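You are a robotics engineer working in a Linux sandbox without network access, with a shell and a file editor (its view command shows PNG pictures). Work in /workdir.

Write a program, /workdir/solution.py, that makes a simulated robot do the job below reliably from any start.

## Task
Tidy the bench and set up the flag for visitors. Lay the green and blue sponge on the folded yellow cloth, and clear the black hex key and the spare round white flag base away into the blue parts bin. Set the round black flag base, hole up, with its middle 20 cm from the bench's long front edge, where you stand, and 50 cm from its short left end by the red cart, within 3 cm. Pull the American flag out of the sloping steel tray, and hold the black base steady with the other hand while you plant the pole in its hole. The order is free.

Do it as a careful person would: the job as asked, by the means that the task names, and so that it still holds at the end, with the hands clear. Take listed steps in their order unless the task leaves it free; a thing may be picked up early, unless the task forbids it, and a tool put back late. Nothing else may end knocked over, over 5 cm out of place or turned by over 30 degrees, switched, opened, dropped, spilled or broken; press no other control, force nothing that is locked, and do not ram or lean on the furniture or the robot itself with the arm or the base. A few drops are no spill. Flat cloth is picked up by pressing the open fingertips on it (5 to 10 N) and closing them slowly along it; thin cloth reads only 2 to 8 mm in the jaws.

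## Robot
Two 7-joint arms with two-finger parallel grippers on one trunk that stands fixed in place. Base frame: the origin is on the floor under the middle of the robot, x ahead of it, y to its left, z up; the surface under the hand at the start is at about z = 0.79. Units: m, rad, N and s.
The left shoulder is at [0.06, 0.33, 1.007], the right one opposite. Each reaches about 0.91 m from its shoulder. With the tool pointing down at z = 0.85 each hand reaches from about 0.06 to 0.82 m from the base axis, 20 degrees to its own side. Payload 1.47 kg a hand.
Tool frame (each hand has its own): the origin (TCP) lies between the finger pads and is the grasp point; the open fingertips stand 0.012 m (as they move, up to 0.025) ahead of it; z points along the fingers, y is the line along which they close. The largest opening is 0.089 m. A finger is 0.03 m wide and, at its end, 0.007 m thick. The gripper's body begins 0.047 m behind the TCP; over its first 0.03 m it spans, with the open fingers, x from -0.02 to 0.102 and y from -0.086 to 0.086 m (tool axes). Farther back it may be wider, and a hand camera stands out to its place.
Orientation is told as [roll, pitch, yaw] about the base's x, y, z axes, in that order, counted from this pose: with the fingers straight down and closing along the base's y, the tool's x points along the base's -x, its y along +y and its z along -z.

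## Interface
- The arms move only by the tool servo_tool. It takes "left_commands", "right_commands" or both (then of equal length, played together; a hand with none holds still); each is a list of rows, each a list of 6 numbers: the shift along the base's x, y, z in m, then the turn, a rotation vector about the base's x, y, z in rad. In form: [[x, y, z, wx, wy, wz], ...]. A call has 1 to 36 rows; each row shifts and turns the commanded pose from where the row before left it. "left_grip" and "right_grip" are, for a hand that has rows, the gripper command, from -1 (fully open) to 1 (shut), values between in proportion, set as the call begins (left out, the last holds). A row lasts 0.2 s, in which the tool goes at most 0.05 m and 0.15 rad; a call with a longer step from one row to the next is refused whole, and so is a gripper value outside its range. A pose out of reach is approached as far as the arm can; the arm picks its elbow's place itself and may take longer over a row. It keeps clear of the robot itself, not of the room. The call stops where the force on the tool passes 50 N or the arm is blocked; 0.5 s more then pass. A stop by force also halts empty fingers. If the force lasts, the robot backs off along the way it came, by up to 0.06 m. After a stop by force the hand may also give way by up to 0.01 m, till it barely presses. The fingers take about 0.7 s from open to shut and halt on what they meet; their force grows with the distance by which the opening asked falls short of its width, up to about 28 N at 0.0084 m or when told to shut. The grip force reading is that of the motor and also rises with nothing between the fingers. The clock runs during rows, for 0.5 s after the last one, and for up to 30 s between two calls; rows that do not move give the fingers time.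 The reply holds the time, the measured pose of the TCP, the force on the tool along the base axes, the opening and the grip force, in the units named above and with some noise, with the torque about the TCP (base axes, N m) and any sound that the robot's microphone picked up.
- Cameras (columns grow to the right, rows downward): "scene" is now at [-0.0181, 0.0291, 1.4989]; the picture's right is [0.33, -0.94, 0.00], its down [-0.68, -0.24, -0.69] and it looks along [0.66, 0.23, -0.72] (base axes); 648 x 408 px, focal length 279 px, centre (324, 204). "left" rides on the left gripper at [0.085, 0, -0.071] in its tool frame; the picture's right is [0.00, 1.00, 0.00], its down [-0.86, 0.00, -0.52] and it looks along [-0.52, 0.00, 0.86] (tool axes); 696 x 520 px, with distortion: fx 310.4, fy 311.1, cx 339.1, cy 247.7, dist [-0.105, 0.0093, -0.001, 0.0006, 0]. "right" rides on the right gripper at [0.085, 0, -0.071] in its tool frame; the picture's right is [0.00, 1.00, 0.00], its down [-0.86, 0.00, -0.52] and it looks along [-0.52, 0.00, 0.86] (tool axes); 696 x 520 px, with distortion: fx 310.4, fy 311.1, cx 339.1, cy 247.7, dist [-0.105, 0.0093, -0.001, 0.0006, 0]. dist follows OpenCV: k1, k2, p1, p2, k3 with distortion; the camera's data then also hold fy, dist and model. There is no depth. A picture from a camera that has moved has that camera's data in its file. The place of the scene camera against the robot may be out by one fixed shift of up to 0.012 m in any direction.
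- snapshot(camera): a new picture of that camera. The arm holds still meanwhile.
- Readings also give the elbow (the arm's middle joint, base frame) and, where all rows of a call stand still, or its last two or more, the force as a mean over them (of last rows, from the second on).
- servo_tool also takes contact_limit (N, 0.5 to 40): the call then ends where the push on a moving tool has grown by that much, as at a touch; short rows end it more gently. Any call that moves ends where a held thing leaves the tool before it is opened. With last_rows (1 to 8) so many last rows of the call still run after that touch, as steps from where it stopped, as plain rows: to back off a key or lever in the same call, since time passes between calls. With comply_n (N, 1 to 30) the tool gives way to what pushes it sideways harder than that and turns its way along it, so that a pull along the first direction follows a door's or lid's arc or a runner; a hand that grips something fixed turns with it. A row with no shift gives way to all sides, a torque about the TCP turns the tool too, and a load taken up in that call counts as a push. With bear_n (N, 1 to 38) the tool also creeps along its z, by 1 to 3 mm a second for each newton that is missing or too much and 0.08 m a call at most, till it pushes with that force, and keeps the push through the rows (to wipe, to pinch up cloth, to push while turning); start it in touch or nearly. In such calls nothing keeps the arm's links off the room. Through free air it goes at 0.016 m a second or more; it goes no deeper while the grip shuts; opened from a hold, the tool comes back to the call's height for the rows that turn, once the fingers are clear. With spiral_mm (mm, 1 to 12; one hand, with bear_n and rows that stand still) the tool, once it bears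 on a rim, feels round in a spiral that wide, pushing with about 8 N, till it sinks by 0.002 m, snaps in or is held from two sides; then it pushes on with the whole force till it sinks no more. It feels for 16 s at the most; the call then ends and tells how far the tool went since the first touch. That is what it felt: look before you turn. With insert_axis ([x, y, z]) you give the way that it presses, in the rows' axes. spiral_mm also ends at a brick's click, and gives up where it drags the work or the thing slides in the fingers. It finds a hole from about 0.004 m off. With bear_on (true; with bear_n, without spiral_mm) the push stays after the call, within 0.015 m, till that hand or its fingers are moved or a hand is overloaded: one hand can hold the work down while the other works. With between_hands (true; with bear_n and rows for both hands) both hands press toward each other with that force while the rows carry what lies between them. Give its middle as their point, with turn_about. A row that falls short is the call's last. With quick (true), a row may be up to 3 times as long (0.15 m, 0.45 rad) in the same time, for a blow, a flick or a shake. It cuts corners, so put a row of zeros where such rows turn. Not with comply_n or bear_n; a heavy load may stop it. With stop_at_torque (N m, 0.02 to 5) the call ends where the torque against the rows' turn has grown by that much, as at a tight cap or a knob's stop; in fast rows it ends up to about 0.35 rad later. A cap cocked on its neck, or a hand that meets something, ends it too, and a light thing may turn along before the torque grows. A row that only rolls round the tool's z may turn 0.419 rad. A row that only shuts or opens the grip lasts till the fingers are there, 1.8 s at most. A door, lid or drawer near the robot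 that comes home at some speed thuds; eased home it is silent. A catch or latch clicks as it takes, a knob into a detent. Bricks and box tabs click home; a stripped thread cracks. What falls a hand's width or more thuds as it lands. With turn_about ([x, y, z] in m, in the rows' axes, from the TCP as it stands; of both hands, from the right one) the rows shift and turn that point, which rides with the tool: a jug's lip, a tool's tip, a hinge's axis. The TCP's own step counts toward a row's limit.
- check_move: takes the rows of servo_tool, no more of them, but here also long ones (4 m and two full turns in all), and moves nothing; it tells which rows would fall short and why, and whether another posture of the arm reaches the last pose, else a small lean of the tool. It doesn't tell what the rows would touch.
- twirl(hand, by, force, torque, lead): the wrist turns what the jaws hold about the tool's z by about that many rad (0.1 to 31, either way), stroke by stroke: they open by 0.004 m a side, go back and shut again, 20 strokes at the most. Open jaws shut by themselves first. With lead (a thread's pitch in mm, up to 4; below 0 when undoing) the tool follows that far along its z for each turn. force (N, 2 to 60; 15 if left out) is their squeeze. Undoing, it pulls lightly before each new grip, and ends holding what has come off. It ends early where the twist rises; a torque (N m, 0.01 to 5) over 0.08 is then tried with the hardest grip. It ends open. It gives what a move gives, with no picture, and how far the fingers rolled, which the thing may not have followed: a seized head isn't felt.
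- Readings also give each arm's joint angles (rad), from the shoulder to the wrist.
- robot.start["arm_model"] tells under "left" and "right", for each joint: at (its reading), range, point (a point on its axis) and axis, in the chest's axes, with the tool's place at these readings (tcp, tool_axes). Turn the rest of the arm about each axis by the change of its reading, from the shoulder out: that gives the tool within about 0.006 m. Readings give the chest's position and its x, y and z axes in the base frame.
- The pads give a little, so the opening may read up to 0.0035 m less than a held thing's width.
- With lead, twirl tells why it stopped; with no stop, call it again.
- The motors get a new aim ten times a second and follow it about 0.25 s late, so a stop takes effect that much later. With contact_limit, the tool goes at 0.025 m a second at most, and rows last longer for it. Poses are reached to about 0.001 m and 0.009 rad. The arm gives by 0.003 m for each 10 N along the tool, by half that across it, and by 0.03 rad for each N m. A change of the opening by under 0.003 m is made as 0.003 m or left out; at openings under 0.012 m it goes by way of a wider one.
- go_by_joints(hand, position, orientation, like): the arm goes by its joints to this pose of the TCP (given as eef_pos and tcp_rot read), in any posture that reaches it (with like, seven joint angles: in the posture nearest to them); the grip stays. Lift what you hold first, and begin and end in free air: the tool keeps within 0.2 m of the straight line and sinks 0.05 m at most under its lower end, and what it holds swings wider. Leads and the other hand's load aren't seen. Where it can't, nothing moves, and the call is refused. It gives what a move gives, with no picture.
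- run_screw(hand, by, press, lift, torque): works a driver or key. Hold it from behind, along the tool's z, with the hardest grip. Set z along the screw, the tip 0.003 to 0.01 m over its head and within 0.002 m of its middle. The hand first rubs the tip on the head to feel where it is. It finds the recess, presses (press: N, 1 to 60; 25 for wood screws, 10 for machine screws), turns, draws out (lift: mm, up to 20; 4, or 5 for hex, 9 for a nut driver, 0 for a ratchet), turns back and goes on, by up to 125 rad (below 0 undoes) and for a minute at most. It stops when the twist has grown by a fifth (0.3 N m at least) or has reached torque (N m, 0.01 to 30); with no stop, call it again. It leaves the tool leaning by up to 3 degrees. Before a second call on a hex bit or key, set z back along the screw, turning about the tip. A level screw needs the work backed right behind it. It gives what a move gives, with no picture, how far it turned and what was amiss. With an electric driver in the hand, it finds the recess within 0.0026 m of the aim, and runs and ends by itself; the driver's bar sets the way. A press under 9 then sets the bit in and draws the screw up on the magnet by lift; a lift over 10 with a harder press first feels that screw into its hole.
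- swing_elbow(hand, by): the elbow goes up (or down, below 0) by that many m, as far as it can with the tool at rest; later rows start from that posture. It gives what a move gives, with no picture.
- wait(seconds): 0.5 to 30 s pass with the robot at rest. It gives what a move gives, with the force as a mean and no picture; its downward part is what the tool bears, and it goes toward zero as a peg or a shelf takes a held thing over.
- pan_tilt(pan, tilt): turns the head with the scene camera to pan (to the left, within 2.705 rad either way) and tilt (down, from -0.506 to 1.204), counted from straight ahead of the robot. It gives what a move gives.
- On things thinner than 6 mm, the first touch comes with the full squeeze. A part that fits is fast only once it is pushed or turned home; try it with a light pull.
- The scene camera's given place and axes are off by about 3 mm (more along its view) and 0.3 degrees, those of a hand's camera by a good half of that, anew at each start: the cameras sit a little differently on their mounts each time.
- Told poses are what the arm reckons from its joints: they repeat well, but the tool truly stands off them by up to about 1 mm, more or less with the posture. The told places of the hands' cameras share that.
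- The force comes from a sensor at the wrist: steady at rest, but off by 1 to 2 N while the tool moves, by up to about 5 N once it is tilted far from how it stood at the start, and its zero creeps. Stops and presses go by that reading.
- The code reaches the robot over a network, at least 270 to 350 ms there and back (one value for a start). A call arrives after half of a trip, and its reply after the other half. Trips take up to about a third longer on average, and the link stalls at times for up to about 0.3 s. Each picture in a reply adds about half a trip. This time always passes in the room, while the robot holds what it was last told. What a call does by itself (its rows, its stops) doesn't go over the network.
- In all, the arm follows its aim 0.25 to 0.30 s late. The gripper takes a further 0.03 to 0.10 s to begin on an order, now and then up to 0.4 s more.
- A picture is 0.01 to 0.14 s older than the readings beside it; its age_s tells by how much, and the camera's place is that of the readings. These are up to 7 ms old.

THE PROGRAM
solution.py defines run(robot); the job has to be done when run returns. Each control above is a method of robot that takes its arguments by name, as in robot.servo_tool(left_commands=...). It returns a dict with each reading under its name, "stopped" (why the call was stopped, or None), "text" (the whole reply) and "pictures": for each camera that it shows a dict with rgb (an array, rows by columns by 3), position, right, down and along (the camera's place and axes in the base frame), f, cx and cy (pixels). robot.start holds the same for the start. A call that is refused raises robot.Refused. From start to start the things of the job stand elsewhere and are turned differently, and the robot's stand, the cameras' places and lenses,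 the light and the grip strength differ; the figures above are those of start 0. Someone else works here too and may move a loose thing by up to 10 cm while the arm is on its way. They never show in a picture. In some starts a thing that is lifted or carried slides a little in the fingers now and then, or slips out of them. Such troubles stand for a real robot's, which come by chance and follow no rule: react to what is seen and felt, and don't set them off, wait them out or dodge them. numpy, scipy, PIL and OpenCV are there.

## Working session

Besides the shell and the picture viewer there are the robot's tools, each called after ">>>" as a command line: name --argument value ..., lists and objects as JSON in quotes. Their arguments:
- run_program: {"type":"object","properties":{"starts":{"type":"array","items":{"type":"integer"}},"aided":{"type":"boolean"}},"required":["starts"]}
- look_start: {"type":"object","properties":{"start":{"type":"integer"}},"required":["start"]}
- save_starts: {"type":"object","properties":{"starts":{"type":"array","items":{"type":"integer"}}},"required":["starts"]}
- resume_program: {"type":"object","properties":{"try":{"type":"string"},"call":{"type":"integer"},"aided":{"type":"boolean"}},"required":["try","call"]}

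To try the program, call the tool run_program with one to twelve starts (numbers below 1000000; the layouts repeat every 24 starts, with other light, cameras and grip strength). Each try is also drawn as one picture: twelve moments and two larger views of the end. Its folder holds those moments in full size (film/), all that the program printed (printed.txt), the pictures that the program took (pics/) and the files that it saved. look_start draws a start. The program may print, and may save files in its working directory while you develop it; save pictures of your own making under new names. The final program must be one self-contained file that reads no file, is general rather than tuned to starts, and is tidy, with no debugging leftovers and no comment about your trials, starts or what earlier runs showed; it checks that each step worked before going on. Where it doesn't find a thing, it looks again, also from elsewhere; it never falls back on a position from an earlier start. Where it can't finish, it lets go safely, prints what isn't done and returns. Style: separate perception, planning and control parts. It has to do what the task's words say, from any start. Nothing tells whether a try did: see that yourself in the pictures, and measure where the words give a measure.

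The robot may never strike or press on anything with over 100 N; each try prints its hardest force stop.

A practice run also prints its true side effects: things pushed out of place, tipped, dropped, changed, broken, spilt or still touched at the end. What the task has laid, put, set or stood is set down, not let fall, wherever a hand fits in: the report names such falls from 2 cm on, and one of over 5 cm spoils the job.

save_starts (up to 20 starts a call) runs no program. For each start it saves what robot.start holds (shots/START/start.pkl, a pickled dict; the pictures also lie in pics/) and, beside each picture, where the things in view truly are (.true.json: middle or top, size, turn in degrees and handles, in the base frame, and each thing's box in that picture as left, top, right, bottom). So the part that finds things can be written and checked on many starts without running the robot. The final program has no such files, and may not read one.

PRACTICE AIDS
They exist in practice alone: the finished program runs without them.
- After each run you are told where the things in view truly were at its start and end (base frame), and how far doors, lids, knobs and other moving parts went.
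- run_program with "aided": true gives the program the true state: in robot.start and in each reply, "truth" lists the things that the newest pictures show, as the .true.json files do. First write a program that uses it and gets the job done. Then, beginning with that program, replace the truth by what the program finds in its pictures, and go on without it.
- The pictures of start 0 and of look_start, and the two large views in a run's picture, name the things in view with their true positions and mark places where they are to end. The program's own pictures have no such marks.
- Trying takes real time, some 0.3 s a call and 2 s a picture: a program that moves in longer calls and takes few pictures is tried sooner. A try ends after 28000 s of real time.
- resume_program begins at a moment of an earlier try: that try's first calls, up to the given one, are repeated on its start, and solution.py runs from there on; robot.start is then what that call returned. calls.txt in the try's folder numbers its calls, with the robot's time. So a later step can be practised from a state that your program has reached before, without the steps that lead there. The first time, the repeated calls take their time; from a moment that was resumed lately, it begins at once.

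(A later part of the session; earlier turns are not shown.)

```bash
cd /workdir; sed -n 331,590p src/p3_planning.py; cat src/p4_control.py
```

```text
    gaps = hand.gaps(room, points.reshape(-1, 3), turned.reshape(-1, 3, 3), True).reshape(points.shape[:3])
    stretch = arm.stretch(points, turned)
    costs = (20 * rises + 2 * np.abs(asides[:, None]) + crowding(gaps, 0.025) + 3 * ~on_top(bench, points, 0.05)
             + 40 * np.maximum(stretch - 0.69, 0))
    tight = gaps < np.minimum(0.008, 0.15 * np.linalg.norm(points - point, axis=-1) - 0.002)
    costs[tight | (stretch > FULL_STRETCH)] = np.inf
    first = (0, middle, max(int(round((point[2] - floor - rises[0]) / cell)), -1))
    cells = cheapest_way(costs, first, lambda c: c[:2] == (len(shares) - 1, middle)
                         and points[c][2] > setting.point[2] + 0.025)
    return cells and (np.array([points[c] for c in cells]), np.array([turned[c] for c in cells]))


def can_follow(arm, room, joints, points, axes):
    """Whether the arm, from a posture, can take its tool through these poses with its links in the clear."""
    postures = [joints]
    for point, turned in zip(points, axes):
        (posture,), (good,) = arm.solve(point[None], turned[None], postures[-1][None], 6)
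        if not good:
            return False
        postures.append(posture)
    dev_log("route ends at", postures[-1].round(2))  #DEV
    return room.gaps(arm.spheres(np.array(postures))[:, 1:]).min() > 0


def way_up(hand, room, point, axes, height):
    """The shift that raises a hand by a height, slanting where something is over or beside it."""
    ways = height * (UP + np.vstack([np.zeros(3), ring(0.7, 0, 8)]))
    gaps = np.min([hand.gaps(room, point + t * ways, np.tile(axes, (len(ways), 1, 1)), True) - 0.01 * t
                   for t in (0.2, 0.4, 0.7, 1)], 0)
    return ways[np.argmax(np.minimum(gaps, 0.003))]


def pinch(spot, floor, yaw, pitch, roll, width, opening):
    """The pose that shuts the fingertips on `spot`, their lowest corner at the height `floor`."""
    axes = tool_axes(yaw, pitch, roll)
    corners = np.vstack([box((-0.015, 0.015), (-w / 2 - 0.006, w / 2 + 0.006), (fingertip(w),))
                         for w in (width, opening)])
    anchor = axes @ (0.007 * np.clip(pitch / 0.3, -1, 1), 0, fingertip(width) - 0.005)
    return np.r_[spot[:2] - anchor[:2], floor - (corners @ axes.T)[:, 2].min()], axes


def ways_back(axes, rise):
    """Straight up, or at some cost slanting away as the hand leans."""
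    lean = -axes[:, 2] * (1, 1, 0)
    return [(UP * rise, 0.0)] + ([((UP + 1.3 * lean) * rise, 0.1)] if np.linalg.norm(lean) > 0.15 else [])


def pinch_options(spots, floor, yaws, pitches, rolls, width, opening):
    """Stances for each spot (with its cost) and each way of holding the hand; the first pitch is best."""
    options = []
    for (spot, cost), yaw, pitch, roll in itertools.product(spots, yaws, np.radians(pitches), np.radians(rolls)):
        point, axes = pinch(spot, floor, yaw, pitch, roll, width, opening)
        cost += 1.2 * abs(abs(pitch) - np.radians(abs(pitches[0]))) + 0.5 * max(-pitch, 0) + 5 * abs(roll)
        options += [Stance(point, axes, back, cost + extra) for back, extra in ways_back(axes, 0.11)]
    return options


@dataclass
class Jaws:
    """The openings with which a thing is met, squeezed and let go, and the most that it reads when held."""
    meet: float
    squeeze: float
    release: float
    widest: float


def jaws_for(name, place):
    if name == "sponge":
        width = place.form[1]
        return Jaws(width + 0.024, 0.55 * width, width + 0.016, width + 0.005)
    return Jaws(0.026, 0.0, 0.018, 0.009) if name in THIN else Jaws(0.05, 0.0, 0.04, 0.03)


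def grasp_options(name, place):
    """The stances in which a thing can be taken."""
    z, opening = place.point[2], jaws_for(name, place).meet
    both_ways = (place.yaw, place.yaw + np.pi)
    if name == "sponge":
        length, width, height = place.form
        spots = [(place.to_base((s * length, 0, 0)), 2.5 * abs(s)) for s in (0, -0.17, 0.17)]
        return pinch_options(spots, z + max(0.003, height - 0.03), both_ways,
                             (0, 15, 30, 42, -15, -30, -42), (0, -9, 9, -18, 18), width - 0.01, opening)
    if name in THIN:
        spots = [(place.to_base((s, 0, 0)), 20 * abs(s - 0.008)) for s in (0.008, -0.006, 0.02, -0.02)]
        return pinch_options(spots, z + 0.001, both_ways, (22, 0, 32, 42, -22, -32, -42), (0,), KEY_THICK, opening)
    return pinch_options([(place.point, 0.0)], z + 0.012, np.arange(24) * np.pi / 12,
                         (0, 12, 24, 36, -12, -24), (0,), 0.024, opening)


def load_spheres(name, place):
    """Spheres that fill a thing where it lies."""
    if name == "sponge":
        size = np.array(place.form)
        radius = size.min() / 2
        axes = [np.linspace(-s / 2 + radius, s / 2 - radius, int(round(s / radius)) - 1) for s in size]
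        local = box(*axes) + UP * size[2] / 2
    elif name == "key":
        radius = 0.004
        local = np.array([(a, 0, 0.003) for a in np.linspace(-1, 1, 8) * (KEY_LONG / 2 - 0.002)]
                         + [(KEY_LONG / 2, place.form * b, 0.003) for b in (0.016, KEY_SHORT - 0.003)])
    elif name == "flag":
        radius = 0.004
        local = box(np.linspace(0, POLE_LENGTH, 24) - POLE_GRIP, (0,), (0.003,))
    else:
        radius = 0.005
        local = ring(DISC_RADIUS - radius, 0.004, 12)
    return np.c_[place.to_base(local), np.full(len(local), radius)]


@dataclass
class Hold:
    """A thing in a hand: where it lay, and the pose in which it was taken."""
    name: str
    place: Place
    point: np.ndarray
    axes: np.ndarray

    def spheres(self):
        spheres = load_spheres(self.name, self.place)
        return np.c_[(spheres[:, :3] - self.point) @ self.axes, spheres[:, 3]]

    def setting_options(self, targets):
        """Stances that put the thing, as level as it lay, at each place (with its cost)."""
        options = []
        for target, cost in targets:
            spin = turn(UP * (target.yaw - self.place.yaw))
            point = target.point + spin @ (self.point - self.place.point)
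            options.append(Stance(point, spin @ self.axes, UP * 0.12, cost, target))
        return options


def spots_near(point, reach, cost):
    """The point itself, and at a cost others round it; each with every turn."""
    spots = [(point, 0.0)] + [(point + step, cost) for step in ring(reach, 0, 4)]
    return [(Place(spot, yaw), extra) for spot, extra in spots for yaw in np.arange(18) * np.pi / 9]


def spots_in_bin(name, bin_place):
    if name == "key":
        return [(Place(bin_place.to_base((0.004 + s, 0, z)), bin_place.yaw + flip), 40 * abs(s) + cost)
                for s in (0, -0.006, 0.006) for flip in (0, np.pi)
                for z, cost in ((0.005, 0.0), (0.011, 0.3), (0.017, 0.6), (0.024, 1.4), (0.034, 5.0), (0.048, 7.0))]
    return [(Place(bin_place.to_base((0.004 + s, 0, 0.012)), bin_place.yaw + yaw), 10 * abs(s))
            for s in (0, -0.015, 0.015) for yaw in np.arange(24) * np.pi / 12]


def clear_spots(bench, room, middle):
    """The roomiest spots on the bench near the given middle, each with every turn."""
    points = bench.to_base(box(np.arange(0.08, 0.36, 0.03), np.arange(-0.75, -0.2, 0.03), (0,)))
    gaps = room.gaps(np.c_[points + UP * 0.004, np.zeros(len(points))][:, None])
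    costs = 20 * np.maximum(0.11 - gaps, 0) + 3 * np.abs(points[:, 1]) + np.linalg.norm(points - middle, axis=1)
    return [(Place(points[i], yaw), costs[i]) for i in np.argsort(costs)[:6] for yaw in np.arange(12) * np.pi / 6]


def follow_thing(name, stance, before, after):
    """A stance carried along with the thing that it is meant for; None if that has moved far."""
    period = {"flag": 2 * np.pi, "white": 1e-6, "black": 1e-6}.get(name, np.pi)
    angle = wrap(after.yaw - before.yaw, period)
    if after.distance(before) > 0.014 or abs(angle) > 0.25:
        return None
    spin = turn(UP * angle)
    return replace(stance, point=after.point + spin @ (stance.point - before.point), axes=spin @ stance.axes)


POLE_OPENING, BASE_OPENING = 0.034, 0.046
HOVER = 0.06
SLANT = np.radians(48)


def pole_options(pole):
    """Stances that take the bare pole at a slant, the camera below the hand."""
    options = []
    for bearing, slant, (distance, cost) in itertools.product(np.radians(np.arange(-60, 61, 15)), (48, 56),
                                                              ((POLE_GRIP, 0.0), (POLE_GRIP + 0.012, 0.3))):
        axes = align(UP, pole.axis) @ tool_axes(bearing, np.radians(slant))
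        options.append(Stance(pole.at(distance) - 0.011 * axes[:, 2], axes, -0.07 * unit(axes[:, 2] * (1, 1, 0.5)),
                              cost + 0.6 * abs(bearing + 0.15) + 0.02 * (slant - 48)))
    return options


def lifting_options(place):
    """Stances that take the lying pole so that it sits in the hand as one from the tray does."""
    spots = [(place.to_base((s, 0, 0)), 30 * abs(s)) for s in (0, -0.015, 0.015)]
    return pinch_options(spots, place.point[2] + 0.001, [place.yaw], (-42, -34), (0,), KEY_THICK, 0.026)


def as_lying(held):
    """The hold with which a flag that is in the hand is laid down."""
    place = Place(UP * BENCH_Z, form=1 if held.fly[1] > 0 else -1)
    grasp = lifting_options(place)[0]
    return Hold("flag", place, grasp.point, grasp.axes)


def sits_well(held):
    """Whether a pole, given in the tool's frame, can be planted as it is held."""
    return 0.55 < np.arccos(-held.axis[2]) < 1.2 and 0.075 < np.linalg.norm(held.tip) < 0.15


def waiting_options(arm):
    """Stances in which a hand waits with the flag upright, out to its own side."""
    return [Stance(arm.shoulder + (0.5, 0.2 * np.sign(arm.shoulder[1]), 0.17), tool_axes(bearing, SLANT), np.zeros(3))
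            for bearing in np.radians(np.arange(-20, 81, 20))]


def steadying_options(place):
    """Stances that hold a base's boss from the side with the fingertips, leaving the hole free."""
    options = []
    for bearing in np.radians(np.arange(20, 171, 10)):
        point = place.point + UP * 0.047 - 0.003 * heading(bearing)
        options += [Stance(point, tool_axes(bearing, np.radians(47)), UP * 0.08 - reach * heading(bearing), cost, bearing)
                    for reach, cost in ((0.055, 0.0), (0.03, 0.5))]
    return options


def planting_options(held, axes, place, opposite):
    """Stances with the held pole upright on the floor of the base's hole, well apart from the other hand."""
    upright = align(axes @ held.axis, UP) @ axes
    upright = turn(-UP * np.arctan2(upright[1, 2], upright[0, 2])) @ upright
    options = []
    for apart in np.radians(np.arange(100, 151, 10)):
        turned = turn(UP * (opposite - apart)) @ upright
        point = place.point + UP * (BOSS_HEIGHT - HOLE_DEPTH) - turned @ held.tip
        back = UP * (HOLE_DEPTH + HOVER) - 0.085 * heading(opposite - apart)
        options.append(Stance(point, turned, back, 1.5 * abs(apart - np.radians(120))))
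    return options


class HoleGuess:
    """Where the hole may be, about a first estimate, given the spots at which the pole didn't go in."""

    def __init__(self, spread=0.001, play=0.0006):
        steps = np.arange(-20, 21) * 0.0002
        self.spots = box(steps, steps, (0,))[:, :2]
        self.odds = np.exp(-np.linalg.norm(self.spots, axis=1) / spread)
        self.play = play

    def rule_out(self, spot):
        self.odds *= 1 - 0.85 * np.exp(-(np.linalg.norm(self.spots - spot, axis=1) / self.play) ** 4)

    def best(self):
        side = int(np.sqrt(len(self.odds)))
        return self.spots[np.argmax(cv2.GaussianBlur(self.odds.reshape(side, side), (0, 0), 2))]


CAMERA_AT = np.array([0.085, 0.0, -0.071])


def viewing_options(target, distance, bearings, pitches, room):
    """Stances from which the hand's camera sees a point just past the fingertips; the first pitch is best."""
    sight = unit((-0.36, 0, 0.93))
    options = []
    for yaw, pitch, reach in itertools.product(bearings, np.radians(pitches), (1, 0.75)):
        axes = tool_axes(yaw, pitch)
        point = target - axes @ (CAMERA_AT + sight * distance * reach)
        options.append(Stance(point, axes, np.zeros(3), 0.8 * abs(pitch - np.radians(pitches[0])) + 1 - reach))
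    eyes = np.array([o.point + o.axes @ CAMERA_AT for o in options])
    return [o for o, hidden in zip(options, room.blocks(eyes, target + UP * 0.04)) if not hidden]
# ======================================================================================
# Control
# ======================================================================================

class Mishap(Exception):
    """A step did not end as it should."""


class Refusal(Mishap):
    """The robot would not make a move."""


class Slip(Mishap):
    """A hand lost what it held."""


class Skew(Mishap):
    """The pole doesn't sit in the hand as it should."""


class Body:
    """The robot's controls, with its latest readings and what each hand holds."""

    def __init__(self, robot):
        self.robot, self.readings = robot, robot.start
        self.arms = {side: Arm(robot.start, side) for side in SIDES}
        self.holds = dict.fromkeys(SIDES)

    def call(self, control, **arguments):
        """Runs one of the robot's controls, and checks that what was held is still held."""
        try:
            reply = getattr(self.robot, control)(**arguments)
        except self.robot.Refused as refusal:
            dev_log("REFUSED", control, refusal)  #DEV
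            raise Refusal(f"a move was refused ({refusal})") from refusal
        if "left_eef_pos" in reply:
            self.readings = reply
        dev_call(self, control, arguments, reply)  #DEV
        for side in SIDES:
            if self.holds[side] and not self.grips(side):
                self.holds[side] = None
                raise Slip(f"the {side} hand lost what it held")
        return reply

    def reading(self, side, name):
        return np.array(self.readings[f"{side}_{name}"], float)

    def joints(self, side):
        return self.reading(side, "joint angles")

    def width(self, side):
        return float(self.reading(side, "width"))

    def grips(self, side):
        return self.width(side) > 0.0015 and self.reading(side, "grip_force") > 1.5

    def pose(self, side):
        axes = Rotation.from_euler("xyz", self.reading(side, "tcp_rot")).as_matrix() @ TOOL_DOWN
        return self.reading(side, "eef_pos"), axes

    def hand(self, side):
        hold = self.holds[side]
        return Hand(self.width(side), hold.spheres()) if hold else Hand(self.width(side))

    def spheres(self, side):
        return whole_arm(self.arms[side], self.hand(side), self.joints(side), *self.pose(side))

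    def own_hand(self, camera):
        """Spheres of the hand on which a camera rides."""
        opening = self.width(camera)
        return carry(np.vstack([finger_spheres(opening), palm_spheres(opening)[:-2]]), *self.pose(camera))

    def in_the_way(self, camera):
        """Spheres of the robot that may hide things from a camera."""
        spheres = [self.own_hand(side) if side == camera else self.spheres(side) for side in SIDES]
        return np.vstack(spheres) + (0, 0, 0, 0.003)

    def picture(self, camera):
        return self.call("snapshot", camera=camera)["pictures"][camera]

    def trace(self, side, points, axes, step, limit=None):
        """Moves the tool straight from pose to pose; with a limit, only till it touches. True if it got through."""
        poses, rows = [self.pose(side), *zip(points, axes)], []
        for (start, start_axes), (end, end_axes) in zip(poses, poses[1:]):
            shift, spin = end - start, turn_between(start_axes, end_axes)
            count = int(np.ceil(max(np.linalg.norm(shift) / step, np.linalg.norm(spin) / 0.07, 1)))
            rows += [(np.r_[shift, spin] / count).tolist()] * count
        guard = {} if limit is None else {"contact_limit": limit}
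        return not any(self.call("servo_tool", **{f"{side}_commands": rows[i:i + 36]}, **guard)["stopped"]
                       for i in range(0, len(rows), 36))

    def glide(self, side, point, axes=None, step=0.03, limit=None):
        return self.trace(side, [point], [self.pose(side)[1] if axes is None else axes], step, limit)

    def shift(self, side, by, **how):
        return self.glide(side, self.pose(side)[0] + by, **how)

    def grip(self, side, opening):
        """Drives the fingers toward an opening."""
        command = float(np.clip(1 - 2 * opening / FULL_OPENING, -1, 1))
        self.call("servo_tool", **{f"{side}_commands": [[0.0] * 6] * 4, f"{side}_grip": command})

    def let_go(self, side, opening):
        self.holds[side] = None
        self.grip(side, opening)

    def hop(self, side, joints):
        """Goes to a posture by the joints; where that is refused, in halves and at last by the tool."""
        (point,), (axes,) = self.arms[side].pose(joints)
        angles = Rotation.from_matrix(axes @ TOOL_DOWN).as_euler("xyz")
        try:
            arrived = not self.call("go_by_joints", hand=side, position=point.tolist(),
                                    orientation=angles.tolist(), like=joints.tolist())["stopped"]
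        except Refusal:
            if np.abs(joints - self.joints(side)).max() > 0.3:
                self.hop(side, (joints + self.joints(side)) / 2)
                return self.hop(side, joints)
            arrived = self.glide(side, point, axes, step=0.015)
        if not arrived or np.abs(self.joints(side) - joints).max() > 0.5:
            raise Mishap(f"the {side} arm did not get where it was sent")
        return None

    def follow(self, side, path):
        """Goes through the postures of a path."""
        for joints in split_path(self.arms[side], path):
            self.hop(side, joints)
```

```bash
cd /workdir; sed -n 1,345p src/p5_job.py
```

```text
# ======================================================================================
# The job
# ======================================================================================

WORDS = {"sponge": "the sponge", "cloth": "the cloth", "bin": "the parts bin", "key": "the hex key",
         "white": "the white base", "black": "the black base", "flag": "the flag"}
TASKS = {"sponge": "laying the sponge on the cloth", "key": "putting the hex key in the bin",
         "white": "putting the white base in the bin", "black": "setting the black base in its place",
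         "flag": "planting the flag"}
RESTS_ON = {"sponge": ("cloth",), "key": (), "white": ("key",), "black": (), "flag": ()}
LOOKOUTS = ((0.42, -0.68), (0.28, -0.28), (0.22, -0.58), (0.50, -0.42), (0.38, -0.10), (0.15, -0.85))
ALL_ROUND = np.arange(12) * np.pi / 6


def other(side):
    return SIDES[1 - SIDES.index(side)]


class Worker:
    """Looking and getting about."""

    def __init__(self, robot):
        self.body = Body(robot)
        self.scene = None
        self.start = robot.start
        self.failed = []

    def free_hands(self):
        return [side for side in SIDES if self.body.holds[side] is None]

    def balanced(self, view):
        return view.balance(lambda points: on_top(self.scene.bench, points, 0.01))

    def view(self, camera, picture=None):
        """A view of the bench, without what the robot, its load and the tray hide."""
        view = View(picture or self.body.picture(camera), self.body.in_the_way(camera), self.scene.tray)
        if isinstance(self.body.holds.get(camera), Hold):
            view.hide(carry(self.body.holds[camera].spheres(), *self.body.pose(camera)) + (0, 0, 0, 0.008))
        return self.balanced(view)

    def room(self, side, without=(), alone=False):
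        spheres = np.zeros((0, 4)) if alone else self.body.spheres(other(side)) + (0, 0, 0, 0.005)
        return Room(self.scene.solids(without), spheres)

    def stances(self, side, hand, room, options, **how):
        """The options that can be taken, the best first; those like a failed one count as worse."""
        options = [replace(o, cost=o.cost + 1.5 * sum(o.is_like(f) for f in self.failed)) for o in options]
        return settle(self.body.arms[side], hand, room, options, **how)

    def travel(self, side, joints):
        arm, now = self.body.arms[side], self.body.joints(side)
        points, axes = arm.pose(np.array([now, joints]))
        if (np.abs(joints - now).max() < 0.2 and np.linalg.norm(points[0] - points[1]) < 0.002
                and np.abs(axes[0] - axes[1]).max() < 0.01):
            return
        path = find_path(arm, self.body.hand(side), self.room(side), now, joints)
        if path is None:
            raise Mishap(f"there is no free way for the {side} arm")
        self.body.follow(side, path)

    def rise(self, side):
        """Takes a hand that is down at the bench up into free air."""
        point, axes = self.body.pose(side)
        height = BENCH_Z + 0.14 - point[2]
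        if height > 0.015:
            self.body.shift(side, way_up(self.body.hand(side), self.room(side), point, axes, height), step=0.005, limit=6)

    def park(self, side):
        self.travel(side, parking_joints(self.body.arms[side]))

    def aim(self, target, sides, bearings=ALL_ROUND, pitches=(-8, 10, 30, 50), distance=0.36):
        """Brings one of the hands' cameras to bear on a point. Tells which, or None if none can."""
        choices = []
        for side in sides:
            options = viewing_options(target, distance, bearings, pitches, self.room(side, ("flag",), True))
            choices += [(stance.cost + 0.15 * np.abs(stance.joints - self.body.joints(side)).max(), side, stance)
                        for stance in self.stances(side, self.body.hand(side), self.room(side, alone=True), options)]
        if not choices:
            return None
        _, side, stance = min(choices, key=lambda choice: choice[0])
        self.park(other(side))
        self.travel(side, stance.joints)
        return side

    def notice(self, names, views, area=None):
        """Updates the places of those of the things that the views show, and names them."""
        seen = []
        for name in FINDERS:
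            if name in names:
                place = self.scene.find(name, views, area)
                dev_seen(self, name, place)  #DEV
                if place:
                    self.scene.places[name] = place
                    seen.append(name)
        return seen

    def review_supports(self, view):
        """Updates the places of the cloth and the bin, if a view shows them whole or shows them gone."""
        for name in SUPPORTS.keys() & self.scene.places.keys():
            place = self.scene.find(name, [view], around(self.scene.places[name].point, 0.17))
            if place and (place.quality > 0.9 or self.scene.is_gone(name, view)):
                dev_seen(self, name, place)  #DEV
                self.scene.places[name] = place

    def search(self, name, near=None):
        """Looks for a thing near a point, then all over the bench and from several sides."""
        self.scene.places.pop(name, None)
        targets = ([] if near is None else [near]) + [self.scene.bench.to_base((*spot, 0)) for spot in LOOKOUTS]
        for bearings, target in itertools.product((ALL_ROUND, (0.9, 1.4), (-0.9, -1.4)), targets):
            side = self.aim(target, self.free_hands(), bearings)
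            if side:
                view = self.view(side)
                self.review_supports(view)
                if self.notice([name], [view]):
                    return
        raise Mishap(f"{WORDS[name]} was not found")

    def bench_from(self, pictures):
        views = [View(picture, self.body.in_the_way(camera)) for camera, picture in pictures.items()]
        return find_bench([view.balance(lambda p: (np.abs(p[..., 0] - 0.56) < 0.14) & (np.abs(p[..., 1]) < 0.4))
                           for view in views])

    def survey(self):
        """Finds the bench and what is on it."""
        pictures = {side: self.start["pictures"][side] for side in SIDES}
        bench = self.bench_from(pictures)
        for pan in (0.5, 0.1, 0.9):
            if bench is None:
                self.body.call("pan_tilt", pan=pan, tilt=0.95)
                bench = self.bench_from({camera: self.body.picture(camera) for camera in ("scene", *SIDES)})
        if bench is None:
            raise Mishap("the bench was not found")
        self.scene = Scene(bench)
        dev_bench(self)  #DEV
        self.notice(ON_BENCH, [self.view(side, picture) for side, picture in pictures.items()])
        for side in sorted(SIDES, key=lambda s: -abs(self.body.pose(s)[0][1])):
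            self.park(side)
        for spot in LOOKOUTS[:2]:
            missing = [name for name in ON_BENCH if name not in self.scene.places]
            side = missing and self.aim(bench.to_base((*spot, 0)), SIDES)
            if side:
                self.notice(missing, [self.view(side)])


class Tidier(Worker):
    """Taking things and setting them down."""

    def targets(self, name):
        if HOMES[name] is None:
            return spots_near(self.scene.goal(), 0.012, 1.0)
        home = self.scene.places[HOMES[name]]
        if name == "sponge":
            return spots_near(home.point + UP * CLOTH[2], 0.015, 0.5)
        return spots_in_bin(name, home)

    def free_spots(self, name):
        """Roomy spots for a thing; the flag's heavy end has to point away from the bench's front edge."""
        spots = clear_spots(self.scene.bench, self.room("left", (name,), True), self.scene.goal())
        return [(spot, cost) for spot, cost in spots if name != "flag" or np.cos(spot.yaw - self.scene.bench.yaw) > -0.1]

    def settings(self, side, hold, targets, joints):
        """The stances that set a load down at the targets; those far from the posture `joints` count as worse."""
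        hand = Hand(jaws_for(hold.name, hold.place).release, hold.spheres())
        room = self.room(side, (hold.name, *RESTS_ON[hold.name]), True)
        return sorted((replace(setting, cost=setting.cost + 0.2 * np.abs(setting.working_joints - joints).max())
                       for setting in self.stances(side, hand, room, hold.setting_options(targets))),
                      key=lambda setting: setting.cost)

    def choose(self, name, targets):
        """The cost, the hand and the grasp with which a thing is best brought to one of the targets."""
        place = self.scene.places[name]
        hand, options = Hand(jaws_for(name, place).meet), grasp_options(name, place)
        plans = []
        for side in self.free_hands():
            for grasp in distinct(self.stances(side, hand, self.room(side, (name,), True), options, thorough=True))[:24]:
                if plans and grasp.cost + 0.3 > min(plan[0] for plan in plans):
                    break
                settings = self.settings(side, Hold(name, place, grasp.point, grasp.axes), targets, grasp.working_joints)
                if settings:
                    plans.append((grasp.cost + settings[0].cost, side, grasp))
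        return min(plans, key=lambda plan: plan[0], default=None)

    def plan_move(self, name, may_relay):
        """The hand and the grasp for a thing, and whether it goes by way of a free spot; None if there are none."""
        direct = self.choose(name, self.targets(name))
        if may_relay and (direct is None or direct[0] > 5.5):
            relay = self.choose(name, self.free_spots(name))
            if relay and (direct is None or relay[0] + 2 < direct[0]):
                return *relay[1:], True
        return direct and (*direct[1:], False)

    def check_place(self, side, name, stance):
        """Looks at the thing that a stance is meant for. Gives the stance, corrected, or None if it has moved."""
        planned, view = self.scene.places[name], self.view(side)
        if self.notice([name], [view], around(planned.point, 0.05 if name == "sponge" else 0.03)):
            return follow_thing(name, stance, planned, self.scene.places[name])
        if not self.scene.is_gone(name, view):
            return stance
        if not self.notice([name], [view]):
            self.search(name, planned.point)
        return None

    def take(self, side, name, grasp):
        """Picks a thing up. False if it is no longer where the grasp was planned."""
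        body, jaws = self.body, jaws_for(name, self.scene.places[name])
        self.park(other(side))
        body.grip(side, jaws.meet)
        self.travel(side, grasp.joints)
        grasp = self.check_place(side, name, grasp)
        if grasp is None:
            return False
        body.glide(side, grasp.point + grasp.back, grasp.axes)
        down = body.glide(side, grasp.point + UP * 0.005 * (name in THIN), step=0.004, limit=4)
        if down and not self.scene.is_gone(name, self.view(side)):
            if name in THIN:
                body.glide(side, grasp.point - UP * 0.005, step=0.001, limit=3)
                body.shift(side, -UP * 0.0012)
            body.grip(side, jaws.squeeze)
            if body.grips(side) and body.width(side) < jaws.widest:
                body.holds[side] = Hold(name, self.scene.places.pop(name), *body.pose(side))
                body.shift(side, grasp.back * 0.012 / grasp.back[2], step=0.004)
                return True
            body.grip(side, jaws.meet)
        self.failed.append(grasp)
        body.glide(side, grasp.point + grasp.back)
        if not self.notice([name], [self.view(side)]):
            self.search(name, grasp.point)
        return False

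    def carry(self, side, targets):
        """Takes what a hand holds to over one of the targets, low above the bench where it can. Tells the setting."""
        body, arm, hold = self.body, self.body.arms[side], self.body.holds[side]
        settings = self.settings(side, hold, targets, body.joints(side))
        if not settings:
            raise Mishap(f"there is no room to set {WORDS[hold.name]} down")
        self.park(other(side))
        room, floor = self.room(side), hold.point[2] - hold.place.point[2] + BENCH_Z
        for setting in distinct(settings)[:6] if body.pose(side)[0][2] < floor + 0.13 else ():
            route = setting.cost < settings[0].cost + 1.5 and low_route(
                arm, body.hand(side), room, self.scene.bench, body.pose(side), setting, floor)
            dev_log("route", route and np.round((route[0][:, 2] - floor) * 100).astype(int))  #DEV
            if route and can_follow(arm, self.room(side, ("trunk",)), body.joints(side), *route):
                dev_plan(hold.name + " low", side, setting)  #DEV
                if body.trace(side, *route, 0.011) and np.linalg.norm(body.pose(side)[0] - route[0][-1]) < 0.008:
                    dev_log("arrived at", body.joints(side).round(2))  #DEV
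                    return setting
                break
        dev_plan(hold.name + " HIGH", side, settings[0])  #DEV
        self.rise(side)
        self.travel(side, settings[0].joints)
        return settings[0]

    def lower(self, side, setting):
        """Lowers what a hand holds till it rests, and lets go. False if it meets something on the way."""
        body, hold = self.body, self.body.holds[side]
        body.glide(side, np.r_[setting.point[:2], body.pose(side)[0][2]], setting.axes)
        if body.glide(side, setting.point + UP * 0.025, step=0.004, limit=4):
            body.glide(side, setting.point - UP * 0.006, step=0.0015, limit=2.5)
        height = body.pose(side)[0][2] - setting.point[2]
        dev_log("set down at", round(height, 4))  #DEV
        if height < 0.021:
            body.let_go(side, jaws_for(hold.name, hold.place).release)
            body.shift(side, UP * 0.03, step=0.01)
        body.glide(side, setting.point + setting.back)
        return body.holds[side] is None

    def put(self, side, relay):
        """Sets down what a hand holds, where it belongs or on a free spot, and looks where it lies."""
        hold = self.body.holds[side]
        name, home = hold.name, None if relay else HOMES[hold.name]
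        for _ in range(4):
            setting = self.carry(side, self.free_spots(name) if relay else self.targets(name))
            if home is None or not self.scene.is_gone(home, self.view(side)):
                if self.lower(side, setting):
                    return self.check_setting(side, hold, setting.target, home)
                self.failed.append(setting)
            if home:
                self.rise(side)
                self.search(home, setting.target.point)
        raise Mishap(f"{WORDS[name]} could not be set down")

    def check_setting(self, side, hold, target, home):
        """Finds a thing that was just let go. Low in the bin it may be out of sight."""
        view = self.view(side)
        stayed = home is None or not self.scene.is_gone(home, view)
        if not stayed:
            self.search(home, target.point)
        if stayed and self.notice([hold.name], [view], around(target.point, 0.06)):
            return
        if stayed and home == "bin":
            self.scene.places[hold.name] = replace(target, form=hold.place.form)
        else:
            self.search(hold.name, target.point)

    def clear_hands(self):
        """After a mishap: sets down what is held and raises the hands off the bench."""
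        for side in SIDES:
            if isinstance(self.body.holds[side], Hold):
                self.put(side, relay=True)
            if self.body.holds[side] is None and self.body.width(side) < 0.01:
                self.body.grip(side, 0.02)
            self.rise(side)

    def bring(self, name):
        """Brings a thing to where it belongs, even if it is moved or slips. If it fell there, it is set down anew."""
        last_seen, fell, relays, dead_ends = None, False, 0, 0
        for _ in range(10):
            for needed in filter(None, (HOMES[name], name)):
                if needed not in self.scene.places:
                    self.search(needed, last_seen)
            home = self.scene.is_home(name)
            plan = (fell or not home) and self.plan_move(name, relays < 2 and not home)
            if home and not plan:
                return
            if not plan:
                dead_ends += 1
                if dead_ends > 1:
                    raise Mishap(f"no hand can get at {WORDS[name]}")
                self.search(name, self.scene.places[name].point)
                continue
            (side, grasp, relay), fell = plan, False
            dev_plan(name, side, grasp, relay)  #DEV
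            try:
                if self.take(side, name, grasp):
                    relays += relay
                    self.put(side, relay)
            except Mishap as mishap:
                print(f"With {WORDS[name]}: {mishap}.")
                last_seen, fell = np.r_[self.body.pose(side)[0][:2], BENCH_Z], isinstance(mishap, Slip)
                self.failed.append(grasp)
                self.clear_hands()
        raise Mishap("too many tries failed")


class Planter(Tidier):
    """Taking the flag with the left hand, and planting it while the right one holds the base."""

    def __init__(self, robot):
        super().__init__(robot)
        self.flag_left_tray = False

    def park(self, side):
        if isinstance(self.body.holds[side], Pole):
            for stance in self.stances(side, self.body.hand(side), self.room(side, alone=True),
                                       waiting_options(self.body.arms[side]), near=self.body.joints(side))[:1]:
```

```bash
cd /workdir; sed -n 346,650p src/p5_job.py
```

```text
                return self.travel(side, stance.joints)
        return super().park(side)

    def close_view(self, side):
        """A view for the pole, which stands in front of everything but the camera's own hand."""
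        return self.balanced(View(self.body.picture(side), self.body.own_hand(side)))

    def find_pole(self, sides, guess, reach, lean):
        """A pole that stands near the guess, from two views at least half a radian apart; None if there is none."""
        planes = []
        for bearing in (-0.75, -0.1, 0.35, -1.05, -0.4, 0.6, 1.2):
            side = self.aim(guess.at(0.09), sides, [bearing], (54, 45, 62), 0.27)
            plane = side and sight_pole(self.close_view(side), guess, (0.035, 0.15), reach, lean)
            if plane is not None:
                partners = [known for known in planes if abs(known[:3] @ plane[:3]) < 0.88]
                if partners:
                    return pole_in([partners[-1], plane], guess)
                planes.append(plane)
        return None

    def plan_planting(self, held, axes, near=None):
        """A stance for each hand at the base, clear of one another, for a pole held so in a hand with these axes."""
        place, arm = self.scene.places["black"], self.body.arms["right"]
        hand = Hand(2 * POLE_RADIUS, held.spheres()[5:])
        plans = []
        for steadying in self.stances("right", Hand(BASE_OPENING), self.room("right", ("black", "flag"), True),
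                                      steadying_options(place), thorough=True):
            if plans and steadying.cost > min(plan[0] for plan in plans):
                break
            right = whole_arm(arm, Hand(2 * BOSS_RADIUS), steadying.working_joints, steadying.point, steadying.axes)
            plantings = self.stances("left", hand, Room(self.scene.solids(("black", "flag")), right),
                                     planting_options(held, axes, place, steadying.target), near=near)
            plans += [(steadying.cost + planting.cost, steadying, planting) for planting in plantings[:1]]
        if not plans:
            raise Mishap("the hands can't both get at the base")
        return min(plans, key=lambda plan: plan[0])[1:]

    def pole_grasp(self, pole, options, opening):
        """The grasp on a pole from which the left arm best gets on to planting it; None if it reaches none."""
        _, planting = self.plan_planting(pole.into(options[0].point, options[0].axes), options[0].axes)
        grasps = self.stances("left", Hand(opening), self.room("left", ("flag",), True), options, near=planting.joints)
        return grasps[0] if grasps else None

    def pull_flag(self, pole):
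        body, grasp = self.body, self.pole_grasp(pole, pole_options(pole), POLE_OPENING)
        if grasp is None:
            raise Mishap("the flag is out of reach")
        dev_pole("in tray", pole)  #DEV
        dev_plan("pole", "left", grasp)  #DEV
        body.grip("left", POLE_OPENING)
        self.travel("left", grasp.joints)
        plane = sight_pole(self.close_view("left"), pole, (0.04, 0.14), 0.012, 0.08)
        if plane is None:
            raise Mishap("the pole is not where it seemed to be")
        seen = pole_in([plane], pole)
        if body.glide("left", grasp.point + seen.at(POLE_GRIP) - pole.at(POLE_GRIP), step=0.004, limit=3):
            body.grip("left", 0.0)
            if body.grips("left") and body.width("left") < 0.009:
                body.holds["left"] = seen.into(*body.pose("left"))
                if body.shift("left", seen.axis * 0.06, step=0.004, limit=12):
                    self.scene.flag_solids, self.flag_left_tray = [], True
                    body.shift("left", -0.08 * heading(self.scene.bench.yaw), step=0.015)
                    return
        self.failed.append(grasp)
        body.let_go("left", POLE_OPENING)
        body.shift("left", grasp.back, step=0.01)
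        raise Mishap("the pole could not be pulled out")

    def lift_flag(self):
        """Picks the flag up from where it lies. Where the left hand can't, it is laid somewhere better."""
        place = self.scene.places["flag"]
        grasp = self.pole_grasp(lying_pole(place), lifting_options(place), jaws_for("flag", place).meet)
        if grasp is None:
            plan = self.choose("flag", self.free_spots("flag"))
            if plan is None:
                del self.scene.places["flag"]
                raise Mishap("no hand can get at the flag")
            dev_plan("flag relay", plan[1], plan[2])  #DEV
            if self.take(plan[1], "flag", plan[2]):
                self.put(plan[1], relay=True)
            return
        dev_plan("flag", "left", grasp)  #DEV
        if self.take("left", "flag", grasp):
            hold = self.body.holds["left"]
            self.body.holds["left"] = lying_pole(hold.place).into(hold.point, hold.axes)
            self.rise("left")

    def fetch_flag(self):
        """Goes for the flag: in the tray as long as it may be there, else on the bench."""
        if not self.flag_left_tray and "flag" not in self.scene.places:
            pole = self.find_pole(["left"], self.scene.upright_in_tray(), 0.09, 0.25)
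            if pole:
                self.scene.flag_solids = pole.parts()
                return self.pull_flag(pole)
        if "flag" not in self.scene.places:
            self.search("flag", np.r_[self.body.pose("left")[0][:2], BENCH_Z])
        self.scene.flag_solids, self.flag_left_tray = [], True
        return self.lift_flag()

    def held_pole(self):
        return self.body.holds["left"].out_of(*self.body.pose("left"))

    def measure_pole(self, reach, lean, with_end):
        """Corrects how the pole lies in the left hand, from a view of each hand's camera."""
        guess, views = self.held_pole(), [self.close_view(side) for side in SIDES]
        planes = [sight_pole(view, guess, (0.004, 0.07), reach, lean) for view in views]
        pole = None if any(plane is None for plane in planes) else pole_in(planes, guess)
        if pole and with_end:
            pole = with_tip(views[1], pole)
        held = pole and pole.into(*self.body.pose("left"))
        dev_pole("held", pole or guess)  #DEV
        if not held or not sits_well(held):
            raise Skew("the pole does not sit in the hand as it should")
        self.body.holds["left"] = held
        if np.linalg.norm(pole.tip - guess.tip) > 0.015:
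            raise Mishap("the pole has shifted in the hand")

    def steady_base(self, steadying):
        """Takes hold of the base, and on the way measures the pole that hovers over it."""
        body = self.body
        body.grip("right", BASE_OPENING)
        self.travel("right", steadying.joints)
        steadying = self.check_place("right", "black", steadying)
        if steadying is None or not self.scene.is_home("black"):
            raise Mishap("the black base has moved")
        self.move_tip(self.scene.places["black"].point + UP * (BOSS_HEIGHT + HOVER), step=0.015)
        self.measure_pole(0.03, 0.35, with_end=True)
        if body.glide("right", steadying.point, step=0.004, limit=4):
            body.grip("right", 0.0)
            if 0.012 < body.width("right") < 0.03:
                return
        self.failed.append(steadying)
        raise Mishap("the black base could not be held")

    def sight_mouth(self, planting):
        """Draws the pole back till the left camera has the base in view. Tells where the hole opens."""
        bearing = np.arctan2(planting.axes[1, 2], planting.axes[0, 2])
        slant = np.arccos(-planting.axes[2, 2])
        nod = turn(heading(bearing + np.pi / 2) * max(slant - SLANT, 0))
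        self.body.glide("left", planting.point + planting.back, nod @ planting.axes, step=0.015)
        place = expected = self.scene.places["black"]
        views = [self.view("left"), self.close_view("right")]
        for _ in range(2):
            place = replace(place, point=nearest_in([sight_base(view, place) for view in views], place.point))
        dev_seen(self, "black", place)  #DEV
        dev_log("base in sight", views[0].sees(place.to_base(ring(DISC_RADIUS, 0))))  #DEV
        if place.distance(expected) > 0.011:
            raise Mishap("the black base is not where it was held")
        self.scene.places["black"] = place
        return place.point + UP * BOSS_HEIGHT

    def move_tip(self, point, **how):
        """Brings the pole's tip to a point, with the pole upright."""
        held, axes = self.body.holds["left"], self.body.pose("left")[1]
        axes = align(axes @ held.axis, UP) @ axes
        return self.body.glide("left", point - axes @ held.tip, axes, **how)

    def feel_for_hole(self, mouth):
        """Taps the pole lightly round the hole's likely place till it goes in. Tells the height of the rim."""
        guess, rim, doubt = HoleGuess(), mouth[2], 0.008
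        for _ in range(12):
            self.move_tip(np.r_[mouth[:2] + guess.best(), rim + doubt], step=0.002)
            self.body.shift("left", -UP * (2 * doubt + 0.003), step=0.001, limit=2)
            tip = self.held_pole().tip
            dev_log("tap", (tip - mouth) * 1e3)  #DEV
            if tip[2] < rim - doubt:
                return rim
            guess.rule_out((tip - mouth)[:2])
            rim, doubt = tip[2], 0.003
            self.body.shift("left", UP * doubt)
        return None

    def insert(self, planting):
        """Lines the pole up over the hole by both cameras, and pushes it home."""
        for _ in range(2):
            mouth = self.sight_mouth(planting)
            self.move_tip(mouth + UP * HOVER, step=0.015)
            if not self.move_tip(mouth + UP * 0.011, step=0.004, limit=3):
                break
            self.measure_pole(0.008, 0.12, with_end=False)
            rim = self.feel_for_hole(mouth)
            if rim is not None:
                home = not self.body.shift("left", -UP * HOLE_DEPTH, step=0.0015, limit=5)
                dev_log("depth", rim - self.held_pole().tip[2], home)  #DEV
                if home and rim - self.held_pole().tip[2] > 0.6 * HOLE_DEPTH:
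                    return
            self.raise_pole(planting)
        raise Mishap("the pole did not go into the hole")

    def raise_pole(self, planting):
        rise = (planting.point + planting.back - self.body.pose("left")[0])[2]
        self.body.shift("left", UP * max(rise, 0), step=0.005)

    def leave_base(self, steadying):
        self.body.grip("right", BASE_OPENING)
        self.body.shift("right", steadying.back * (0.4, 0.4, 0.15), step=0.005)
        self.body.glide("right", steadying.point + steadying.back, step=0.015)

    def plant(self):
        """Plants the held flag in the base and lets go of both. Tells how the pole was left."""
        body = self.body
        steadying, planting = self.plan_planting(body.holds["left"], body.pose("left")[1], body.joints("left"))
        dev_plan("steady", "right", steadying)  #DEV
        dev_plan("plant", "left", planting)  #DEV
        self.park("right")
        self.travel("left", planting.joints)
        try:
            self.steady_base(steadying)
            self.insert(planting)
            pole = self.held_pole()
            body.let_go("left", POLE_OPENING)
            body.shift("left", planting.back * (0.6, 0.6, 0.35), step=0.008)
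            body.glide("left", planting.point + planting.back, step=0.015)
            self.scene.flag_solids = pole.parts()
            return pole
        finally:
            if body.holds["left"]:
                self.raise_pole(planting)
            if body.pose("right")[0][2] < steadying.point[2] + 0.06:
                self.leave_base(steadying)

    def flag_stands(self, pole):
        """Whether the pole, with the hands away from it, still stands as it was left."""
        for side in SIDES:
            self.park(side)
        seen = self.find_pole(SIDES, pole, 0.02, 0.15)
        dev_pole("standing", seen or pole)  #DEV
        return seen is not None and np.linalg.norm(seen.tip - pole.tip) < 0.015 and seen.axis[2] > 0.985

    def lay_flag_down(self):
        if isinstance(self.body.holds["left"], Pole):
            self.body.holds["left"] = as_lying(self.body.holds["left"])
        self.clear_hands()

    def set_up_flag(self):
        """Plants the flag. One that has fallen, or that twice sits badly in the hand, is taken up from the bench."""
        self.bring("black")
        skews = 0
        for _ in range(10):
            try:
                if self.body.holds["left"] is None:
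                    self.fetch_flag()
                if self.body.holds["left"]:
                    self.bring("black")
                    if self.flag_stands(self.plant()):
                        return
                    self.scene.places.pop("black")
            except Mishap as mishap:
                print(f"With the flag: {mishap}.")
                skews += isinstance(mishap, Skew)
                if skews == 2:
                    skews = 0
                    self.lay_flag_down()
                self.clear_hands()
        raise Mishap("too many tries failed")


class Job(Planter):
    """The whole job, and what is left undone of it."""

    def __init__(self, robot):
        super().__init__(robot)
        self.undone = dict.fromkeys(TASKS, "it was not begun")

    def attempt(self, names):
        """Does those of these tasks that are still to do; a failed one doesn't stop the others."""
        for name in filter(self.undone.__contains__, names):
            try:
                self.set_up_flag() if name == "flag" else self.bring(name)
                del self.undone[name]
            except Mishap as mishap:
                self.undone[name] = str(mishap)
                self.make_safe()

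    def make_safe(self):
        """Frees the hands and takes them away from the bench, as far as that can be done."""
        for step in (self.lay_flag_down, lambda: self.park("right"), lambda: self.park("left")):
            try:
                step()
            except Mishap as mishap:
                print(f"In clearing the hands: {mishap}.")

    def work(self):
        self.survey()
        self.attempt(("sponge", "key", "black", "key", "white", "sponge", "key", "black"))
        self.attempt(("flag",))
        self.make_safe()


def run(robot):
    job = Job(robot)
    try:
        job.work()
    except Mishap as mishap:
        print(f"Stopped: {mishap}.")
    for name, why in job.undone.items():
        print(f"Not done: {TASKS[name]} ({why}).")
    if not job.undone:
        print("The bench is tidy and the flag stands.")
```

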